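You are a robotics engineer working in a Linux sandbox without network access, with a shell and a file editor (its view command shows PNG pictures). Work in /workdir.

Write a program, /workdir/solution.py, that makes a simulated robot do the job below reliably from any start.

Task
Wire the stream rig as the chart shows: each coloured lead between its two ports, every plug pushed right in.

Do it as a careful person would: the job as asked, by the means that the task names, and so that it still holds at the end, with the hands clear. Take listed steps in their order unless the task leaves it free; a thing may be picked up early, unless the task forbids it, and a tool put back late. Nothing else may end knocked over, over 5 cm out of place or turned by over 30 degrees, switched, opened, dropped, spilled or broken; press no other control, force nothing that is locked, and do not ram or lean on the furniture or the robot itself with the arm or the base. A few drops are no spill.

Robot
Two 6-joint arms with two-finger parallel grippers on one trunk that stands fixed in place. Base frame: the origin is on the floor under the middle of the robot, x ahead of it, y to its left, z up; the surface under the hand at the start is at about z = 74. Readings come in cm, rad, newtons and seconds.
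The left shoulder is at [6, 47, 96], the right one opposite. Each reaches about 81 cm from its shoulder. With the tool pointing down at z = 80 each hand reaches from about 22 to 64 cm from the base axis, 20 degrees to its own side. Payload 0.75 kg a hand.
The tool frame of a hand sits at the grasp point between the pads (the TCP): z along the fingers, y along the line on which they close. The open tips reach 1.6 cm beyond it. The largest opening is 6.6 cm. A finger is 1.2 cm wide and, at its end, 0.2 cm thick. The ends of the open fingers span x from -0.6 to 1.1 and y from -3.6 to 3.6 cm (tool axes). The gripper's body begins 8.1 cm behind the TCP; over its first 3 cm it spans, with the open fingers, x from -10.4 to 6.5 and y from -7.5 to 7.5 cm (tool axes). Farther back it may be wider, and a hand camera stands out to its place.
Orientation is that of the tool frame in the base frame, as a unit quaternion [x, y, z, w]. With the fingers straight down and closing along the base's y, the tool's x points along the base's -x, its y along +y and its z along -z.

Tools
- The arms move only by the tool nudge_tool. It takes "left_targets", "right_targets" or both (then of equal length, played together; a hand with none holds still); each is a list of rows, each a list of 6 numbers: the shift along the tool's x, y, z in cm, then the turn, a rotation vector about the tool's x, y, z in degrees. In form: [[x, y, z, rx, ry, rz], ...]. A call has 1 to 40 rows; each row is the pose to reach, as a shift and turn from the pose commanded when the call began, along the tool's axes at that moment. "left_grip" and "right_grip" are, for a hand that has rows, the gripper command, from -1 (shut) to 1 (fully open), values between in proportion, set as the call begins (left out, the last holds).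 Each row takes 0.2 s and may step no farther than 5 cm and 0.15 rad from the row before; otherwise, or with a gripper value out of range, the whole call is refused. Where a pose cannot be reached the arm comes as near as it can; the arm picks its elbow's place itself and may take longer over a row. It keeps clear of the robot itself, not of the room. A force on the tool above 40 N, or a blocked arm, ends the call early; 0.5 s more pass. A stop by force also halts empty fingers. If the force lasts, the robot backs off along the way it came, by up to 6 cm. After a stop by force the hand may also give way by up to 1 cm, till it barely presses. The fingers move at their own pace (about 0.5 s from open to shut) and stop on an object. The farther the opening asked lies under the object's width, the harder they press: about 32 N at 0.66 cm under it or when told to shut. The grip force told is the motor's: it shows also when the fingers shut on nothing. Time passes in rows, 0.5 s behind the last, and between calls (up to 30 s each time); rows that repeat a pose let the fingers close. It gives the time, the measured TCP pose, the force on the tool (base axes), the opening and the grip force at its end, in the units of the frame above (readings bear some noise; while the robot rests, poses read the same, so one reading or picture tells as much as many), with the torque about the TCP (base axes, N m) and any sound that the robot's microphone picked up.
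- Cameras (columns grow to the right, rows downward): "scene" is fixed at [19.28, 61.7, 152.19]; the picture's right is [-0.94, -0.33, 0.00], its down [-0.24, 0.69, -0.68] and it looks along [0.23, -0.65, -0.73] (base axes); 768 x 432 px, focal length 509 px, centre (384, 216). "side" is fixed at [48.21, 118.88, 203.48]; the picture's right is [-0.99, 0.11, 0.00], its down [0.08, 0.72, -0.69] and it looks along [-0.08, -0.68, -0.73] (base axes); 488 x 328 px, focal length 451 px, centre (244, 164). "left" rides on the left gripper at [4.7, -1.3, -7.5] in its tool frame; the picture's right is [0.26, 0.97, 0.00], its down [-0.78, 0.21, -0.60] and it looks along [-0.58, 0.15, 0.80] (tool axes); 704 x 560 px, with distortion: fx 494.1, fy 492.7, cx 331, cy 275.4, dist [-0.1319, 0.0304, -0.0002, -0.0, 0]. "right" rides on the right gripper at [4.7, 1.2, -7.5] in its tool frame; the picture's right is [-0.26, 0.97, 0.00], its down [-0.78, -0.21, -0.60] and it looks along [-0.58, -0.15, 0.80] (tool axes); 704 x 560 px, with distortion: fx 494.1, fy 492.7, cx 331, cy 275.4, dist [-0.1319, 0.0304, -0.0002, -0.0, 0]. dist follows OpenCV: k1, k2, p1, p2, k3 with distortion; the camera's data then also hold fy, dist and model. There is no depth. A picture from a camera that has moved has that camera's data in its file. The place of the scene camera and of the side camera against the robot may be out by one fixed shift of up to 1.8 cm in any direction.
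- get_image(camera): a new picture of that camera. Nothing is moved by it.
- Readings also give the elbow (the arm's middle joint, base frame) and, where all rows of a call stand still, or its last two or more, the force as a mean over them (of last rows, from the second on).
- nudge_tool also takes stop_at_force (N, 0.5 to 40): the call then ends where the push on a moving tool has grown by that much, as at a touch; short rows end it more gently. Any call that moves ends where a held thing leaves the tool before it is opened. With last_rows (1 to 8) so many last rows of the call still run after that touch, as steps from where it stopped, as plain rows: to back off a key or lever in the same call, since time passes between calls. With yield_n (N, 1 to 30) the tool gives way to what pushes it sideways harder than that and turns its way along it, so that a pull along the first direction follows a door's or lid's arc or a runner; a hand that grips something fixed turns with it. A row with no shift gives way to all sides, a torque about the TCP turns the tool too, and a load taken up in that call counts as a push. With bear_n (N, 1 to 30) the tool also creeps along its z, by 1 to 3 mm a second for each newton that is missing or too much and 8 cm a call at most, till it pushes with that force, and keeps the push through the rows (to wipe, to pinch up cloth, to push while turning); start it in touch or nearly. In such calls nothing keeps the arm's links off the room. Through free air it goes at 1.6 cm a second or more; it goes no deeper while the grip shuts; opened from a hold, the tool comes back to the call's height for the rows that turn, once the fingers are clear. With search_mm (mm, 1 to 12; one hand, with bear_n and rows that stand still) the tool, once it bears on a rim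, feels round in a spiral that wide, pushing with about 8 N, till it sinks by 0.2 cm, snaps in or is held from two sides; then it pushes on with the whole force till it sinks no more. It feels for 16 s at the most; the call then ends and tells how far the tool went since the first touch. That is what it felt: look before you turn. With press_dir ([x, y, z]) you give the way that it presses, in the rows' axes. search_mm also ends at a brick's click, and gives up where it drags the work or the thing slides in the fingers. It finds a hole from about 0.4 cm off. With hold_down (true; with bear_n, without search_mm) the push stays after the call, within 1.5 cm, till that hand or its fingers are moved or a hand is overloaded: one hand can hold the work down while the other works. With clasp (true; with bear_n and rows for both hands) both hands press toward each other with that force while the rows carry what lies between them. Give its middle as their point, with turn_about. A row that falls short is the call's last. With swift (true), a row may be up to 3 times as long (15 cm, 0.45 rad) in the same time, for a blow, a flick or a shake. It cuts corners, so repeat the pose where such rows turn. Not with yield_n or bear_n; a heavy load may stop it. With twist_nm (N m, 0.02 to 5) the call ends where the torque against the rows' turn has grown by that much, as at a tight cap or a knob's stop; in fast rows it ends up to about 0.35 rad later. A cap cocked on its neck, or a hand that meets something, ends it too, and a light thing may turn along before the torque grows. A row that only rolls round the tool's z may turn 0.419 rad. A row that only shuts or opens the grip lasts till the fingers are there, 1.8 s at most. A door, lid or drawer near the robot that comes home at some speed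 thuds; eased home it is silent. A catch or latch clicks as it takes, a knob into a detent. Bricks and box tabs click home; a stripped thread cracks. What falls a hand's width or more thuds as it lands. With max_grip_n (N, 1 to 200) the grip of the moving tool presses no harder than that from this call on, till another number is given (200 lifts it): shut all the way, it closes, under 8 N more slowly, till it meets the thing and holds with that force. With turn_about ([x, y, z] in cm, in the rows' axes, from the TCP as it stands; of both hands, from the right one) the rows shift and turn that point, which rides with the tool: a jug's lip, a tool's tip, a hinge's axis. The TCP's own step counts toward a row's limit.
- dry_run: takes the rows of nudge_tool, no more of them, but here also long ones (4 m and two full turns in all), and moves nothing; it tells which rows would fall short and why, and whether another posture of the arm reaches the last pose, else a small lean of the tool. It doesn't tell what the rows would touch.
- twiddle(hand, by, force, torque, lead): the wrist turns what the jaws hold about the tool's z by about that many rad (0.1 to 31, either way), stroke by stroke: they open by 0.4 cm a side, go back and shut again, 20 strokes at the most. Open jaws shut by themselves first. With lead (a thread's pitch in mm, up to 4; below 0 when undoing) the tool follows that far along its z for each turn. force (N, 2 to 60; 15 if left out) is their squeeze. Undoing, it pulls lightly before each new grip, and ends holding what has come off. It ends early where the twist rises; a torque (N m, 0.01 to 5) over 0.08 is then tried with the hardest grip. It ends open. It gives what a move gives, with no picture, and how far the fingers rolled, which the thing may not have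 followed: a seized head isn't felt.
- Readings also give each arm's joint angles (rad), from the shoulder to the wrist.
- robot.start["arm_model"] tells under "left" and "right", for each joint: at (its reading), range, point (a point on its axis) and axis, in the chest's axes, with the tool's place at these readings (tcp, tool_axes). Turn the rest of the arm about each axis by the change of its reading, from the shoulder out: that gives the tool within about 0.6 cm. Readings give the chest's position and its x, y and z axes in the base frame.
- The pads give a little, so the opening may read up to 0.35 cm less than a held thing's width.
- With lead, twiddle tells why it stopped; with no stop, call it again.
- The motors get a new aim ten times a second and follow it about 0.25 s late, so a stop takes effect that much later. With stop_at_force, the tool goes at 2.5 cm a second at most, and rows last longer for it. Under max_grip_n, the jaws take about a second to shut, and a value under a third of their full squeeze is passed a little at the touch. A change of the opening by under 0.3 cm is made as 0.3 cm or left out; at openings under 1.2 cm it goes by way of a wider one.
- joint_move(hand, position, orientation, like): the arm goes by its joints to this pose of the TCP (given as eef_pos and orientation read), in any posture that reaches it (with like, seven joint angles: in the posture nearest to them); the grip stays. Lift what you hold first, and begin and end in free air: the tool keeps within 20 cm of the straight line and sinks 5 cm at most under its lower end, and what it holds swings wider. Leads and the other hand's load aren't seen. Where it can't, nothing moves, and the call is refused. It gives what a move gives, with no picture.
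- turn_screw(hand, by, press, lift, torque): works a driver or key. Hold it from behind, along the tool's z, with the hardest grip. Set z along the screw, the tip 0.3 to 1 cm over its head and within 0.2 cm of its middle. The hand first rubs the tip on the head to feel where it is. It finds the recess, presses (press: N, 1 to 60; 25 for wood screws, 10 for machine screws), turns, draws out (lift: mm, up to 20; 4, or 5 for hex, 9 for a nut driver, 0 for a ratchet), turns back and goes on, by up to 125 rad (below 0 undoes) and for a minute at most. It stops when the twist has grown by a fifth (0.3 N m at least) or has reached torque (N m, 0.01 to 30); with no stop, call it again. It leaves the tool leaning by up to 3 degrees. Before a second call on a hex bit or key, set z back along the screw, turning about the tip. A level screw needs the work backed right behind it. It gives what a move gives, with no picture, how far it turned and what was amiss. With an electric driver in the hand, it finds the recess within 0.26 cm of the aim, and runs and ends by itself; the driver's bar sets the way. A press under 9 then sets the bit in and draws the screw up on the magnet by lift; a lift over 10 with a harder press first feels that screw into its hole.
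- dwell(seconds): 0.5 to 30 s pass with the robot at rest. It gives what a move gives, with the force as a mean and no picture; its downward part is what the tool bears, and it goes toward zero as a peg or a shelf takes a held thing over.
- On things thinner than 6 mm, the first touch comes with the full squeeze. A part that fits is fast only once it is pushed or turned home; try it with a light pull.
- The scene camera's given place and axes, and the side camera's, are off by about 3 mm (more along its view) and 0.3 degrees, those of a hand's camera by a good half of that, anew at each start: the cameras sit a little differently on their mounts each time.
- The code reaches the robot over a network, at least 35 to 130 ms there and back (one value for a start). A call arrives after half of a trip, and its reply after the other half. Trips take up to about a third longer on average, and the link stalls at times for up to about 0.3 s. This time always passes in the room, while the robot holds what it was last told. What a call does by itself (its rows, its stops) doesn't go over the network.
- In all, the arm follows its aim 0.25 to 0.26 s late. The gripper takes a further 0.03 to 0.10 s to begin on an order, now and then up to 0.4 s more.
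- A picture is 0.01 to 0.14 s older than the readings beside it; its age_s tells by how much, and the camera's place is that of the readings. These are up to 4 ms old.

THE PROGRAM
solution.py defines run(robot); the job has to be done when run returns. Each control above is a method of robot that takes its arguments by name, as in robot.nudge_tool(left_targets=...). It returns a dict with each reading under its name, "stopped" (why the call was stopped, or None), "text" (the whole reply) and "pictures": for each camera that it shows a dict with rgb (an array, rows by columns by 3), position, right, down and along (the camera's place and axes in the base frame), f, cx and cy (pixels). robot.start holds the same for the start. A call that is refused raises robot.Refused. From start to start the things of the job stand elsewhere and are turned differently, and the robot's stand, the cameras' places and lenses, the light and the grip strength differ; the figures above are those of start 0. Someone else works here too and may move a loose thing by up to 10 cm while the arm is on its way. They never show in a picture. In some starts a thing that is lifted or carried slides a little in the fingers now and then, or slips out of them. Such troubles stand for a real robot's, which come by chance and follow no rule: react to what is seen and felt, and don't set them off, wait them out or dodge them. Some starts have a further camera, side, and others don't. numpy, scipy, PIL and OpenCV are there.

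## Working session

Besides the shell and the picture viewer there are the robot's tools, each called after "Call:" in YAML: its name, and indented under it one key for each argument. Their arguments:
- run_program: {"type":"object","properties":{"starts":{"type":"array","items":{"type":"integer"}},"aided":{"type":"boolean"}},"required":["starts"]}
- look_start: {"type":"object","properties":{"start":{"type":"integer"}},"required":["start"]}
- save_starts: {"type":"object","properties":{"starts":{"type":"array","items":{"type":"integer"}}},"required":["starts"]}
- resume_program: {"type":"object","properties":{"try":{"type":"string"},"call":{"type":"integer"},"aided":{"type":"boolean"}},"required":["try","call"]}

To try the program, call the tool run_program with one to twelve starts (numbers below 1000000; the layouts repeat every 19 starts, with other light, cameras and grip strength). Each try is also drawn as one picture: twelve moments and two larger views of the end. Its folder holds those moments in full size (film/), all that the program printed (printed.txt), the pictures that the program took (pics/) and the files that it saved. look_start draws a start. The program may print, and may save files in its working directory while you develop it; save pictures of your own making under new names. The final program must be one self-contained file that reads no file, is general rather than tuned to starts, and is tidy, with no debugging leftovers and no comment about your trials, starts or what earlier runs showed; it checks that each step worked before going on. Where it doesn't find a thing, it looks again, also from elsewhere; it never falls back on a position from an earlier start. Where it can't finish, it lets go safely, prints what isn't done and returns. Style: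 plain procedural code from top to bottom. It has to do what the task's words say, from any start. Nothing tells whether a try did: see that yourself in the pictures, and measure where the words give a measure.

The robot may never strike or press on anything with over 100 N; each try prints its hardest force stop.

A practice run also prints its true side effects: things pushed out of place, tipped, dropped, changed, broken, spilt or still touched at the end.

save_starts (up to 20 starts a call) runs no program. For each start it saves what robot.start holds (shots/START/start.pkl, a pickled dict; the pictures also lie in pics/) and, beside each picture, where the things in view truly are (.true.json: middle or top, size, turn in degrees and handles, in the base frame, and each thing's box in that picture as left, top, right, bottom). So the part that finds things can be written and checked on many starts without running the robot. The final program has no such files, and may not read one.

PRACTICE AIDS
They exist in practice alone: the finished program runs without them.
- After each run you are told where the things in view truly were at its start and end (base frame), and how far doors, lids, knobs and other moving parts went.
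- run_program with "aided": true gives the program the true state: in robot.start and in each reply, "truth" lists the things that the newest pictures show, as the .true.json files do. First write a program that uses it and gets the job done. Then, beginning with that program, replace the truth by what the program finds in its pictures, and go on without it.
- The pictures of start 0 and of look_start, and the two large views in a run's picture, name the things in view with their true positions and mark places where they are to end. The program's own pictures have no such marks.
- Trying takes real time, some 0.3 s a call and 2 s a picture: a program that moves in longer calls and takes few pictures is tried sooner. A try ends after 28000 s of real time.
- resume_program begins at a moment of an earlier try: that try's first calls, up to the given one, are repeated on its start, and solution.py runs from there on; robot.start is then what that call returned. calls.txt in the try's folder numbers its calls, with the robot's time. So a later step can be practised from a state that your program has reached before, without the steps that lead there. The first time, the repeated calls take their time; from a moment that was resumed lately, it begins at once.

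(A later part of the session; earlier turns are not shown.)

```bash
cd /workdir && cat src/2_arm.py
```

```text
# ---- The arms and their errors ----

HANDS = ("left", "right")
SIDE = {"left": 1, "right": -1}
JOINTS = [0, 1, 3, 4, 5, 6]
DOWN = np.diag([-1.0, 1.0, -1.0])
# Where the search for the rig begins, in the base frame.
RIG_GUESS = np.array([52.0, 0, 74.0])
# The spreads of the 28 errors: the rig's place and turn, then for each arm its joints' offsets and its camera's slip.
PRIOR = np.r_[8, 10, 0.05, 0.05, np.tile([0.03, 0.015, 0.015, 0.06, 0.05, 0.06] + [0.2] * 3 + [0.004] * 3, 2)]
# What these errors leave unexplained in a camera's pose.
JITTER = np.diag([0.04] * 3 + [0.0012] * 3) ** 2


def attitude(tilt, yaw=0.0):
    """The hand's orientation: fingers down, then swung forward by tilt and turned about the vertical by yaw."""
    return turn([0, 0, yaw]) @ turn([0, -tilt, 0]) @ DOWN


def load_arm(start, hand):
    model, chest = start["arm_model"][hand], frame(np.transpose(start["chest axes"]), start["chest position"])
    axes = np.array(model["axis"])[JOINTS] @ chest[:3, :3].T
    return {"at": np.array(model["at"])[JOINTS], "range": np.array(model["range"])[JOINTS],
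            "points": apply(chest, np.array(model["point"])[JOINTS]),
            "axes": axes / np.linalg.norm(axes, axis=1)[:, None],
            "tool": chest @ frame(Rotation.from_matrix(np.transpose(model["tool_axes"])).as_matrix(), model["tcp"])}


def forward(arm, angles):
    """The tool's pose (base frame) at these joint angles, the joints' places, and the tool's motion for each joint."""
    pose, points, axes = np.eye(4), [], []
    for point, axis, rotation in zip(arm["points"], arm["axes"], turn(arm["axes"] * (angles - arm["at"])[:, None])):
        points.append(apply(pose, point))
        axes.append(pose[:3, :3] @ axis)
        pose = pose @ frame(rotation, point - rotation @ point)
    pose = pose @ arm["tool"]
    return pose, np.array(points), np.vstack([np.cross(axes, pose[:3, 3] - np.array(points)).T, np.transpose(axes)])


def solve(arm, goal, angles):
    """The joint angles that bring the tool to the goal (base frame), or None."""
    for _ in range(40):
        pose, _, motion = forward(arm, angles)
        miss = step_between(pose, goal)
        if np.abs(miss * [1, 1, 1, 20, 20, 20]).max() < 0.003:
            return angles
        change = np.linalg.solve(motion, miss)
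        angles = np.clip(angles + change * min(1, 0.4 / np.abs(change).max()), *arm["range"].T)
    return None


def part(hand):
    """Which of the errors are this arm's."""
    return slice(4, 16) if hand == "left" else slice(16, 28)


def rig_pose(job):
    return frame(turn([0, 0, job.errors[3]]), RIG_GUESS + job.errors[:3])


def read_pose(job, hand):
    return frame(Rotation.from_quat(job.reading[f"{hand}_orientation"]).as_matrix(), job.reading[f"{hand}_eef_pos"])


def angles_of(job, hand):
    """The joints' readings, refined by the tool's read pose."""
    angles = np.array(job.reading[f"{hand}_joint angles"])[JOINTS]
    finer = solve(job.arms[hand], read_pose(job, hand), angles)
    return angles if finer is None or abs(finer - angles).max() > 0.1 else finer


def tool_pose(job, hand):
    """Where the hand truly is."""
    return inverse(rig_pose(job)) @ forward(job.arms[hand], angles_of(job, hand) + job.errors[part(hand)][:6])[0]


def mount(job, hand):
    slip = job.errors[part(hand)][6:]
    return MOUNT[hand] @ frame(turn(slip[3:]), slip[:3])


def expected_camera(job, hand, angles, carried):
    """The camera's pose and its slopes against the errors; carried is its read pose on the tool."""
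    to_rig, own = inverse(rig_pose(job)), job.errors[part(hand)]
    tool, points, motion = forward(job.arms[hand], angles + own[:6])
    camera = to_rig @ tool @ carried @ frame(turn(own[9:]), own[6:9])
    axes, slopes = to_rig[:3, :3] @ motion[3:], np.zeros((6, len(PRIOR)))
    slopes[:3, :3], slopes[:, 3] = -to_rig[:3, :3], [camera[1, 3], -camera[0, 3], 0, 0, 0, -1]
    sweep = np.cross(axes.T, camera[:3, 3] - apply(to_rig, points)).T
    slopes[:, part(hand)] = np.c_[np.vstack([sweep, axes]), np.kron(np.eye(2), camera[:3, :3])]
    return camera, slopes


def calibrate(job, rounds):
    """Fits the errors to all sightings of the rig so far."""
    for _ in range(rounds):
        stiffness, pull = np.diag(PRIOR ** -2.0), -job.errors / PRIOR ** 2
        for hand, angles, carried, camera, weight in job.sightings:
            expected, slopes = expected_camera(job, hand, angles, carried)
            miss = step_between(expected, camera)
            weight = weight / (1 + miss @ weight @ miss / 60) if len(job.sightings) > 8 else weight
            stiffness, pull = stiffness + slopes.T @ weight @ slopes, pull + slopes.T @ weight @ miss
        job.doubt = np.linalg.inv(stiffness)
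        job.errors = job.errors + job.doubt @ pull


def study(job, hand, picture):
    """Finds where a hand's picture was taken from, and learns the arm's errors from it."""
    view, angles = develop(picture, hand, job.reading[f"{hand}_width"]), angles_of(job, hand)
    carried = inverse(forward(job.arms[hand], angles)[0]) @ view["read"]
    guess, slopes = expected_camera(job, hand, angles, carried)
    spread = slopes @ job.doubt @ slopes.T + JITTER
    vague = np.sqrt(np.trace(spread[:3, :3])) / 20 + np.sqrt(np.trace(spread[3:, 3:]))
    if vague < 0.02:
        camera, evidence, misses = locate(view, guess, 4 * spread, guess, (10, 4))
    else:
        twists = (0, -0.06, 0.06, -0.12, 0.12) if vague > 0.06 else (0,)
        reach = int(np.clip(vague * 900, 40, 240)) // 5 * 5
        options = [rough_camera(view, guess @ frame(turn([0, 0, twist])), reach) for twist in twists]
        rough, _ = max(options, key=lambda option: option[1])
        camera, evidence, misses = locate(view, guess, 4 * spread, rough, (20, 10, 4))
    marks = (misses < 1).sum()
    if marks < (3 if vague < 0.02 else 15) or marks <= 0.6 * len(misses):
        return view | {"camera": guess}
    job.sightings.append((hand, angles, carried, camera, evidence @ np.linalg.inv(np.eye(6) + JITTER @ evidence)))
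    calibrate(job, 4 if vague > 0.02 else 1)
    return view | {"camera": camera}


def look(job, hand):
    return study(job, hand, job.robot.get_image(camera=hand)["pictures"][hand])


# ---- Which poses a hand can hold ----

TRUNK_X = 17.5
# Corners of one half of the gripper's body and camera, in the tool's frame.
HAND_BODY = np.array([[-10.6, 2.5, -8.1], [-10.6, 2.5, -14], [-3.5, 7.5, -8.1], [3.5, 7.5, -8.1], [6.5, 3, -8.1],
                      [5, 3, -6.8], [4, 4, -20]])


def posture(job, hand, goal, seed=None):
    """The true joint angles at which the hand is at the goal (None out of reach), and how far the arm is stretched."""
    arm, goal = job.arms[hand], rig_pose(job) @ goal
    wrist = apply(goal, [0, 0, -20]) - arm["points"][1]
    stretch = np.linalg.norm(wrist)
    if stretch > 60.3:
        return None, stretch
    if seed is None:
        bearing = np.arctan2(abs(wrist[1]), wrist[0])
        seed = np.array([bearing, 0.3, 1.8, 0, 1.0, bearing])
        pose, _, motion = forward(arm, seed)
        seed[5] += motion[3:, 5] @ step_between(pose, goal)[3:]
    return solve(arm, goal, seed), stretch


def hand_points(opening):
    shares = np.linspace(0, 1, 9)[:, None]
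    finger = np.vstack([FINGER[a] + shares * (FINGER[b] - FINGER[a]) for a, b in ((1, 0), (1, 5), (2, 4))])
    half = np.vstack([finger + [0, opening / 2, 0], HAND_BODY])
    return np.vstack([half, half * [1, -1, 1]])


def clearance(goal, opening):
    """The least gap between the hand and the rig, the wall or (leaving out the fingers) the table."""
    points = apply(goal, hand_points(opening))
    to_boxes = np.max([-points[:, 0], points[:, 2] - TOP_Z, abs(points[:, 1]) - RIG_WIDTH / 2 - 2], 0)
    return min(to_boxes.min(), WALL_X - 0.5 - points[:, 0].max(), points[hand_points(0)[:, 2] < -6.5, 2].min() - 0.8)


def cramped(job, goal):
    """Whether the hand, down at the table at this pose, would meet the robot's own body."""
    return apply(rig_pose(job) @ goal, hand_points(0))[:, 0].min() < TRUNK_X


def strain(job, hand, goal, opening):
    """A cost for holding this pose: infinite if it can't be held, high near the arm's limits."""
    if clearance(goal, opening) < 0.25:
        return np.inf
    angles, stretch = posture(job, hand, goal)
    if angles is None or stretch > 59.9 or angles[4] < 0.22 or abs(angles[3]) > 2.2 or abs(angles[5]) > 2.85:
        return np.inf
    return max(0, stretch - 56) ** 2 / 4 + 12 * max(0, 0.55 - angles[4])


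# ---- Moving ----

TRAVEL_Z, WIDE_OPEN = 9.5, 6.6
# How far friction holds each joint behind its command, and how stiff it is (N cm / rad).
PLAY = np.array([3.2, 12.5, 6.5, 2, 2.5, 2.5]) / 1000
STIFFNESS = np.array([80, 350, 300, 50, 120, 50]) * 100


def nudge(job, hand, rows, opening=None, **options):
    """One call of the robot's tool; gives why it was stopped, or None."""
    if opening is not None:
        options[f"{hand}_grip"] = float(np.clip(2 * opening / WIDE_OPEN - 1, -1, 1))
    try:
        job.reading = job.robot.nudge_tool(**{f"{hand}_targets": rows}, **options)
    except job.robot.Refused as refusal:
        raise Amiss(str(refusal))
    if job.reading["stopped"]:
        job.lag[hand] = np.zeros(6)
    return job.reading["stopped"]


def grip(job, hand, opening):
    nudge(job, hand, [[0.0] * 6], opening)
    return job.reading[f"{hand}_width"]


def drive(job, hand, aim, pace, opening=None):
    """Moves the joints' command to these angles, along a straight line of the tool, by pace cm a row."""
    arm = job.arms[hand]
    move = inverse(forward(arm, angles_of(job, hand) + job.lag[hand])[0]) @ forward(arm, aim)[0]
    shift, spin = move[:3, 3], Rotation.from_matrix(move[:3, :3]).as_rotvec()
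    count = int(min(40, max(1, np.ceil(np.linalg.norm(shift) / pace), np.ceil(np.linalg.norm(spin) / 0.12))))
    rows = [(np.r_[shift, np.degrees(spin)] * k / count).tolist() for k in range(1, count + 1)]
    return nudge(job, hand, rows, opening)


def angles_for(job, hand, goal):
    """The joint readings at which the hand is at the goal, on the way from where it is."""
    offsets, start = job.errors[part(hand)][:6], tool_pose(job, hand)
    angles, way = angles_of(job, hand) + offsets, step_between(start, goal)
    for share in np.linspace(0, 1, 2 + int(np.abs(way / [12, 12, 12, 0.4, 0.4, 0.4]).max()))[1:]:
        angles, _ = posture(job, hand, shifted(start, share * way), angles)
        if angles is None:
            raise Amiss(f"the {hand} hand can't reach {goal[:3, 3].round(1)}")
    return angles - offsets


def go(job, hand, goal, pace=3.0, opening=None):
    """One straight move to the goal, with each joint aimed beyond it by the lag that its friction causes."""
    angles = angles_for(job, hand, goal)
    change = angles - angles_of(job, hand)
    lag = np.where(abs(change) > 0.2 * PLAY, np.sign(change) * PLAY, np.clip(job.lag[hand], -PLAY, PLAY))
    stop = drive(job, hand, angles + lag, pace, opening)
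    if stop:
        raise Amiss(stop)
    job.lag[hand] = lag


def press(job, hand, goal, point, force, lag):
    """Aims the soft joints so that, with the hand at the goal, this point of the tool pushes straight at the rig."""
    angles = angles_for(job, hand, goal)
    tool, _, motion = forward(job.arms[hand], angles)
    push = rig_pose(job)[:3, 0] * force
    aim = angles + lag + motion.T @ np.r_[push, np.cross(tool[:3, :3] @ point, push)] / STIFFNESS
    if not drive(job, hand, aim, 0.35):
        job.lag[hand] = aim - angles_of(job, hand)


def ease(job, hand):
    """Takes the push off the joints, with the hand staying where it is."""
    lag = np.clip(job.lag[hand], -PLAY, PLAY)
    if not drive(job, hand, angles_of(job, hand) + lag, 0.7):
        job.lag[hand] = lag


def creep(job, hand, goal, lag, senses, gain):
    """A short step in which each joint keeps its sense; gives the lag anew, as the joints that moved have shown it."""
    before = angles_of(job, hand)
    press(job, hand, goal, np.zeros(3), 0, lag)
    return lag + gain * ((angles_of(job, hand) - before) * senses > 0.0008) * (job.lag[hand] - lag)


def settle(job, hand, goal, tolerance, tries, pace, opening=None):
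    """Moves to the goal and corrects till the hand is within the tolerance; gives the distance that is left."""
    for _ in range(tries):
        go(job, hand, goal, pace, opening)
        left, opening = np.linalg.norm(tool_pose(job, hand)[:3, 3] - goal[:3, 3]), None
        if left < tolerance:
            break
    return left


def swing(job, hand, goal, pace=3.0, opening=None):
    """A move through free air; a wide turn goes by way of the posture that lies halfway."""
    here, there = tool_pose(job, hand), posture(job, hand, goal)[0]
    if there is not None:
        now = angles_of(job, hand) + job.errors[part(hand)][:6]
        if abs(there - now).max() > 1.8:
            halfway = inverse(rig_pose(job)) @ forward(job.arms[hand], (now + there) / 2)[0]
            go(job, hand, frame(halfway[:3, :3], (here + goal)[:3, 3] / 2 + [-2, 0, 2]), pace, opening)
    go(job, hand, goal, pace, opening)


def travel(job, hand, goal, opening=None):
    """Takes the empty hand over the leads to the goal."""
    here = tool_pose(job, hand)
    if here[2, 3] < TRAVEL_Z - 1.5:
        go(job, hand, raised(here, TRAVEL_Z))
    if goal[2, 3] < TRAVEL_Z - 1.5:
        swing(job, hand, raised(goal, TRAVEL_Z), 4.0, opening)
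    swing(job, hand, goal, 4.0, opening)


def park(job, hand):
    """Takes the hand up out of the other's way, to where its camera looks straight down on its half of the table."""
    side = SIDE[hand]
    goal = frame(np.diag([-side, side, -1.0]), [-13.2, 20 * side, 51]) @ inverse(MOUNT[hand])
    if np.linalg.norm(tool_pose(job, hand)[:3, 3] - goal[:3, 3]) > 4:
        travel(job, hand, goal, WIDE_OPEN)


def take_turn(job, hand):
    """Parks the other hand."""
    park(job, HANDS[hand == "left"])
```

```bash
cd /workdir && cat src/1_core.py
```

```text
"""Wires the stream rig as its wall chart shows.

The hands' cameras find the rig by its lettering, which also shows each arm's errors, and read the chart. Then, step by
step, the table is surveyed, the work is put in an order that buries or tangles no lead, and either the next plug is
pushed into its port or a whole lead is carried to a better place. At the end every plug is looked at in its port.

Lengths are in cm and angles in rad; poses are 4 x 4 matrices. Unless said otherwise they are in the rig's frame: its
origin lies on the table under the middle of the boxes' fronts, x runs into the boxes, y to the left and z up.
"""
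import itertools
from collections import Counter, defaultdict
from functools import partial
from types import SimpleNamespace

import cv2
import numpy as np
from PIL import Image, ImageDraw, ImageFont
from scipy.spatial.transform import Rotation


class Amiss(Exception):
    """A step did not work."""


# ---- Geometry ----

def turn(vector):
    return Rotation.from_rotvec(vector).as_matrix()


def frame(rotation=np.eye(3), position=(0, 0, 0)):
    pose = np.eye(4)
    pose[:3, :3], pose[:3, 3] = rotation, position
    return pose


def apply(pose, points):
    return np.asarray(points) @ pose[:3, :3].T + pose[:3, 3]


def inverse(pose):
    return frame(pose[:3, :3].T, -pose[:3, :3].T @ pose[:3, 3])


def shifted(pose, step):
    """The pose after a step: a shift and a rotation vector, both in the outer frame's axes."""
    return frame(turn(step[3:]) @ pose[:3, :3], pose[:3, 3] + step[:3])


def step_between(start, goal):
    return np.r_[goal[:3, 3] - start[:3, 3], Rotation.from_matrix(goal[:3, :3] @ start[:3, :3].T).as_rotvec()]


def raised(pose, height):
    return frame(pose[:3, :3], [*pose[:2, 3], max(pose[2, 3], height)])


def heading(pose):
    return np.arctan2(pose[1, 0], pose[0, 0])


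def wrapped(angle):
    return (angle + np.pi) % (2 * np.pi) - np.pi


# ---- What the rig looks like ----

PORT_Z, TOP_Z, DEPTH, WALL_X = 4.05, 7.05, 10.6, 11.0
PITCH, BOX_GAP, RIG_WIDTH = 4.4, 1.0, 75.4
# From left to right: the name, its printed width, the box's width, its colour and its ports.
BOXES = [("CONSOLE", 8.05, 9.4, (170, 170, 160), ("LAN", "VIDEO")),
         ("CAPTURE", 8.04, 9.4, (76, 78, 80), ("VIDEO", "USB")),
         ("ROUTER", 8.09, 9.4, (40, 62, 88), ("LAN 1", "LAN 2")),
         ("MINI PC", 9.01, 13.8, (42, 42, 42), ("LAN", "USB 1", "USB 2")),
         ("INTERFACE", 11.66, 13.8, (52, 78, 64), ("USB", "MIC", "PHONES")),
         ("PREAMP", 5.85, 6.8, (165, 148, 105), ("OUT",)),
         ("PHONES AMP", 5.78, 6.8, (78, 48, 34), ("IN",))]
LABEL_WIDTH = {"LAN": 2.84, "USB": 2.84, "MIC": 2.48, "OUT": 2.81, "IN": 1.4}
# Each letter's advance, offset and inked width, in capital heights.
LETTERS = {"A": (1.05, -.024, 1.0), "B": (1.05, -.009, .895), "C": (1.05, -.009, .954), "D": (1.05, .002, .886),
           "E": (.969, .004, .815), "F": (.888, .03, .773), "H": (1.05, -.03, .872), "I": (.404, -.015, .211),
           "L": (.888, .008, .746), "M": (1.211, -.016, 1.018), "N": (1.05, -.017, .872), "O": (1.131, -.026, 1.018),
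           "P": (.969, .004, .846), "R": (1.05, .01, .898), "S": (.969, -.029, .893), "T": (.888, -.005, .869),
           "U": (1.05, -.019, .879), "V": (.969, -.009, .91), "1": (.808, -.114, .474), "2": (.808, -.046, .711),
           " ": (.404, 0, 0)}
HOLES = {"LAN": (1.29, 0.91), "VIDEO": (1.52, 0.56), "USB": (1.33, 0.56), "JACK": (0.73, 0.73)}
TEXELS = 40


def stamp(sheet, shape, y, height, width, tall, colour):
    """Paints a 0..1 shape, stretched to width x tall cm, on a sheet about the point (y, height)."""
    scale = np.array([width / shape.shape[1], tall / shape.shape[0]]) * TEXELS
    centre = np.array([40 - y, height]) * TEXELS
    corner = np.floor(centre - scale * shape.shape[::-1] / 2).astype(int) - 2
    size = np.ceil(scale * shape.shape[::-1]).astype(int) + 5
    soft = cv2.GaussianBlur(np.pad(shape, 20), (0, 0), 0.4 / scale[0], sigmaY=0.4 / scale[1])
    offset = centre - corner - scale * (np.array(soft.shape[::-1]) - 1) / 2
    alpha = cv2.warpAffine(soft, np.c_[np.diag(scale), offset], tuple(size))[..., None]
    area = sheet[corner[1]:corner[1] + size[1], corner[0]:corner[0] + size[0]]
    area += alpha * (np.float32(colour) - area)


def write(sheet, word, y, height, width, colour):
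    """Paints a word on a sheet whose rows run upward; gives the y of each letter."""
    sheet, height = sheet[::-1], (len(sheet) - 1) / TEXELS - 0.3 - height
    cap = width / sum(LETTERS[letter][0] for letter in word)
    edge, middles = y + width / 2, []
    for letter in word:
        advance, offset, ink = LETTERS[letter]
        if ink:
            canvas = Image.new("L", (300, 300))
            ImageDraw.Draw(canvas).text((20, 20), letter, fill=255, font=ImageFont.load_default(200), stroke_width=6)
            middles.append(edge - (advance / 2 + offset) * cap)
            shape = np.float32(canvas.crop(canvas.getbbox())) / 255
            stamp(sheet, shape, middles[-1], height, ink * cap, 1.03 * cap, colour)
        edge -= advance * cap
    return middles


def draw_rig():
    """Drawings of the rig's front and top, its ports, and its marks (x, y, z, half width, half height)."""
    front = np.full((12 * TEXELS, 80 * TEXELS, 3), 28, np.float32)
    top = front.copy()
    slab = np.ones((200, 800), np.float32)
    disc = cv2.circle(np.zeros((201, 201), np.float32), (100, 100), 100, 1, -1)
    ports, marks, edge = [], [], RIG_WIDTH / 2
    stamp(front, slab, 0, 1.25, 79.0, 1.0, (50, 32, 22))
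    for name, name_width, width, colour, labels in BOXES:
        y = edge - width / 2
        edge -= width + BOX_GAP
        ink = (25, 25, 22) if sum(colour) > 400 else (175, 175, 165)
        stamp(front, slab, y, 4.85, width, 6.2, colour)
        stamp(top, slab, y, 0.2 + DEPTH / 2, width, DEPTH + 0.2, colour)
        for k in range(5):
            stamp(top, slab, y, 0.3 + 7.01 + 0.648 * k, 0.73 * width, 0.24, (22, 22, 20))
        marks += [(8.3, y + side * 0.365 * width, TOP_Z, 1.0, 1.8) for side in (-1, 1)]
        marks += [(4.54, m, TOP_Z, 0.9, 1.0) for m in write(top, name, y, 4.54, name_width, ink)]
        for k, label in enumerate(labels):
            at = y - (k - (len(labels) - 1) / 2) * PITCH
            kind = label.split()[0] if label.split()[0] in HOLES else "JACK"
            ports.append({"name": f"{name} {label}", "kind": kind, "y": at})
            (wide, tall), shape = HOLES[kind], disc if kind == "JACK" else slab
            stamp(front, shape, at, 0.3 + PORT_Z, wide + 0.14, tall + 0.14, (125, 125, 120))
            stamp(front, shape, at, 0.3 + PORT_Z, wide, tall, (28, 28, 28))
            marks.append((0, at, PORT_Z, wide / 2 + 0.25, tall / 2 + 0.25))
            size = LABEL_WIDTH.get(label, 3.69)
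            marks += [(0, m, PORT_Z + 2.067, 0.6, 0.68) for m in write(front, label, at, PORT_Z + 2.067, size, ink)]
            marks += [(1.155, m, TOP_Z, 0.6, 0.7) for m in write(top, label, at, 1.155, size, ink)]
    return front, top, ports, np.array(marks)


FRONT, TOP, PORTS, MARKS = draw_rig()


# ---- Finding where a hand's camera is, from the rig in its picture ----

# Every picture is redrawn as this ideal lens would take it.
LENS, SIZE = np.array([[494.0, 0, 380], [0, 494, 310], [0, 0, 1]]), (800, 620)
# In the tool's frame: the cameras, and the corners of a shut finger.
MOUNT = {hand: frame(Rotation.from_euler("ZYX", [yaw, 0, -36.62], degrees=True).as_matrix(), place)
         for hand, yaw, place in (("left", 75.12, [4.71, -1.25, -7.57]), ("right", 104.85, [4.71, 1.26, -7.46]))}
FINGER = np.array([[-2.94, .73, -6], [-.26, 0, 1.52], [.76, 0, 1.52], [.71, .19, 1.63], [2.04, 3, -5], [-2.94, 5, -6]])
KNUCKLE = np.array([[2.07, 0, -5], [2.07, 6, -5], [-2.94, 6, -6], [-2.94, .73, -6]])


def project(camera, points):
    local = (np.asarray(points) - camera[:3, 3]) @ camera[:3, :3]
    return local[..., :2] / np.maximum(local[..., 2:], 0.05) * LENS[0, 0] + LENS[:2, 2]


def rays_through(columns, rows):
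    across, down = np.meshgrid((columns - LENS[0, 2]) / LENS[0, 0], (rows - LENS[1, 2]) / LENS[0, 0])
    return np.float32(np.dstack([across, down, np.ones(across.shape)]))


PIXEL_RAYS = rays_through(np.arange(SIZE[0]), np.arange(SIZE[1]))


def plane_points(camera, axis, level, rays=PIXEL_RAYS):
    """Where the pixels' rays meet the plane on which a coordinate has the given level."""
    rays = rays @ np.float32(camera[:3, :3].T)
    reach = np.float32(level - camera[axis, 3]) / (rays[..., axis] + np.float32(1e-9))
    return np.float32(camera[:3, 3]) + rays * np.where(reach > 0, np.minimum(reach, 1e3), 1e3)[..., None]


def render_rig(camera, rays=PIXEL_RAYS, blur=1.0):
    """The drawn rig as this camera would see it, and the pixels that it covers."""
    picture, seen = np.zeros(rays.shape, np.float32), np.zeros(rays.shape[:2], bool)
    distance = np.hypot(camera[0, 3], camera[2, 3] - TOP_Z) * 1.15
    for sheet, axis, level, span in ((TOP, 2, TOP_Z, DEPTH), (FRONT, 0, 0, TOP_Z)):
        facing = (camera[axis, 3] - level) * (1 if axis else -1) / distance
        if facing < 0.05:
            continue
        points = plane_points(camera, axis, level, rays)
        up, across = points[..., 2 - axis], points[..., 1]
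        inside = (up > 0) & (up < span) & (abs(across) < RIG_WIDTH / 2)
        sigma = 0.7 * blur * TEXELS * distance / LENS[0, 0]
        soft = cv2.GaussianBlur(sheet, (0, 0), sigma, sigmaY=sigma / max(facing, 0.25))
        picture[inside] = cv2.remap(soft, (40 - across) * TEXELS, (up + 0.3) * TEXELS, cv2.INTER_LINEAR)[inside]
        seen |= inside
    return picture, seen


def finger_mask(hand, opening, margin):
    mask = np.zeros(SIZE[::-1], np.uint8)
    for side, corners in itertools.product((-1, 1), (FINGER, KNUCKLE)):
        pixels = project(MOUNT[hand], (corners + [0, opening / 2, 0]) * [1, side, 1])
        cv2.fillPoly(mask, [cv2.convexHull(np.int32(np.round(pixels)))], 1)
    return cv2.dilate(mask, cv2.getStructuringElement(cv2.MORPH_ELLIPSE, (2 * margin + 1,) * 2)) > 0


def develop(picture, hand, opening):
    """A view: the picture without distortion, the pixels off the fingers and the camera's pose as the arm reads it."""
    lens = np.array([[picture["f"], 0, picture["cx"]], [0, picture["fy"], picture["cy"]], [0, 0, 1]])
    maps = cv2.initUndistortRectifyMap(lens, np.array(picture["dist"], float), None, LENS, SIZE, cv2.CV_32FC1)
    rgb = cv2.remap(np.float32(picture["rgb"]), *maps, cv2.INTER_CUBIC)
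    inside = cv2.remap(np.ones(picture["rgb"].shape[:2], np.uint8), *maps, cv2.INTER_NEAREST)
    inside = cv2.erode(inside, np.ones((5, 5), np.uint8)) > 0
    axes = Rotation.from_matrix(np.c_[picture["right"], picture["down"], picture["along"]]).as_matrix()
    return {"rgb": rgb, "grey": cv2.GaussianBlur(rgb.mean(2), (0, 0), 0.7), "hand": hand,
            "free": inside & ~finger_mask(hand, opening, 9), "clear": inside & ~finger_mask(hand, opening, 6),
            "read": frame(axes, picture["position"])}


def match_marks(view, camera, reach):
    """The rig's marks that are found within reach (pixels) of where this camera would see them, and their pixels."""
    drawn, seen = render_rig(camera)
    drawn, usable = drawn.mean(2), seen & view["free"]
    points, pixels = [], []
    for x, y, z, wide, tall in MARKS:
        up = np.array([1, 0, 0] if x else [0, 0, 1])
        corners = project(camera, [np.array([x, y + a * wide, z]) + b * tall * up
                                   for a, b in ((-1, -1), (1, -1), (1, 1), (-1, 1))])
        low, high = np.int32(corners.min(0)), np.int32(corners.max(0)) + 2
        if (low < reach).any() or (high + reach > SIZE).any() or cv2.contourArea(np.float32(corners)) < 90:
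            continue
        window = np.s_[low[1]:high[1], low[0]:high[0]]
        shape = cv2.fillPoly(np.zeros(usable[window].shape, np.uint8), [np.int32(np.round(corners - low))], 1)
        mask = shape * usable[window]
        if mask.sum() < 0.7 * shape.sum() or drawn[window][mask > 0].std() < 3:
            continue
        scores = cv2.matchTemplate(view["grey"][low[1] - reach:high[1] + reach, low[0] - reach:high[0] + reach],
                                   drawn[window], cv2.TM_CCOEFF_NORMED, mask=mask)
        scores = np.nan_to_num(scores, nan=0, posinf=0, neginf=0)
        row, column = np.unravel_index(scores.argmax(), scores.shape)
        if scores[row, column] < 0.72 or not (0 < row < 2 * reach and 0 < column < 2 * reach):
            continue
        fine = [(a - c) / (2 * (a - 2 * b + c) - 1e-9) for a, b, c in
                (scores[row, column - 1:column + 2], scores[row - 1:row + 2, column])]
        points.append((x, y, z))
        pixels.append(project(camera, (x, y, z)) + [column - reach, row - reach] + fine)
    return np.reshape(points, (-1, 3)), np.reshape(pixels, (-1, 2))


def fit_camera(guess, spread, camera, points, pixels, tolerances):
    """The pose near the guess that sees the points at the pixels, how firmly they fix it, and each point's miss."""
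    stiffness = np.linalg.inv(spread)
    for tolerance in tolerances:
        now = project(camera, points)
        slopes = np.stack([(project(shifted(camera, 1e-4 * e), points) - now).ravel() / 1e-4 for e in np.eye(6)], 1)
        misses = np.linalg.norm(pixels - now, axis=1)
        weights = np.repeat(1 / (1 + (misses / tolerance) ** 2) ** 2, 2) / 0.6 ** 2
        evidence = slopes.T @ (slopes * weights[:, None])
        pull = slopes.T @ (weights * (pixels - now).ravel()) - stiffness @ step_between(guess, camera)
        camera = shifted(camera, np.linalg.solve(evidence + stiffness, pull))
    return camera, evidence, np.linalg.norm(pixels - project(camera, points), axis=1)


def colour_features(rgb):
    log = np.log(np.maximum(rgb, 0) + 12)
    return [log.mean(2), 3 * (log[..., 0] - log[..., 2]), 5 * (log[..., 1] - log.mean(2))]


def slide(large, small):
    return cv2.matchTemplate(np.float32(large), np.float32(small), cv2.TM_CCORR)


def rough_camera(view, guess, reach):
    """Shifts the camera so that the drawn rig, seen coarsely, lies on the pictured one; gives it and the likeness."""
    small = cv2.resize(view["rgb"], None, fx=0.2, fy=0.2, interpolation=cv2.INTER_AREA)
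    free = cv2.resize(np.float32(view["free"]), None, fx=0.2, fy=0.2, interpolation=cv2.INTER_AREA) > 0.99
    pad, (tall, wide) = reach // 5, free.shape
    rays = rays_through(np.arange(-pad, wide + pad) * 5 + 2, np.arange(-pad, tall + pad) * 5 + 2)
    drawn, seen = render_rig(guess, rays, 4)
    count = slide(seen, free) + 1e-3
    cross = first = second = 0
    for a, b in zip(colour_features(drawn), colour_features(small)):
        a, b = (a - a[seen].mean()) * seen, (b - b[free].mean()) * free
        sum_a, sum_b = slide(a, free), slide(seen, b)
        cross += slide(a, b) - sum_a * sum_b / count
        first += slide(a * a, free) - sum_a ** 2 / count
        second += slide(seen, b * b) - sum_b ** 2 / count
    scores = cross / np.sqrt(np.maximum(first * second, 1)) * np.minimum(count / (0.5 * count.max()), 1)
    row, column = np.unravel_index(scores.argmax(), scores.shape)
    shift = np.array([column - pad, row - pad]) * 5.0
    centre = np.mean(np.nonzero(seen[row:row + tall, column:column + wide] & free), 1)[::-1] * 5
    ray = rays_through(*(centre + shift))[0]
    depth = np.linalg.norm(plane_points(guess, 0, 1.0, ray) - guess[:3, 3]) / np.linalg.norm(ray)
    return shifted(guess, np.r_[guess[:3, :3] @ np.r_[shift / LENS[0, 0] * depth, 0], 0, 0, 0]), scores.max()


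def locate(view, guess, spread, camera, reaches):
    """Matches the marks and fits the camera in turn, ever more closely; gives what fit_camera gives."""
    for reach in reaches:
        points, pixels = match_marks(view, camera, reach)
        if len(points) < 2:
            return camera, np.zeros((6, 6)), np.zeros(0)
        tolerances = np.geomspace(2 * reach, max(1.5, reach / 4), 8)
        camera, evidence, misses = fit_camera(guess, spread, camera, points, pixels, tolerances)
    return camera, evidence, misses
```

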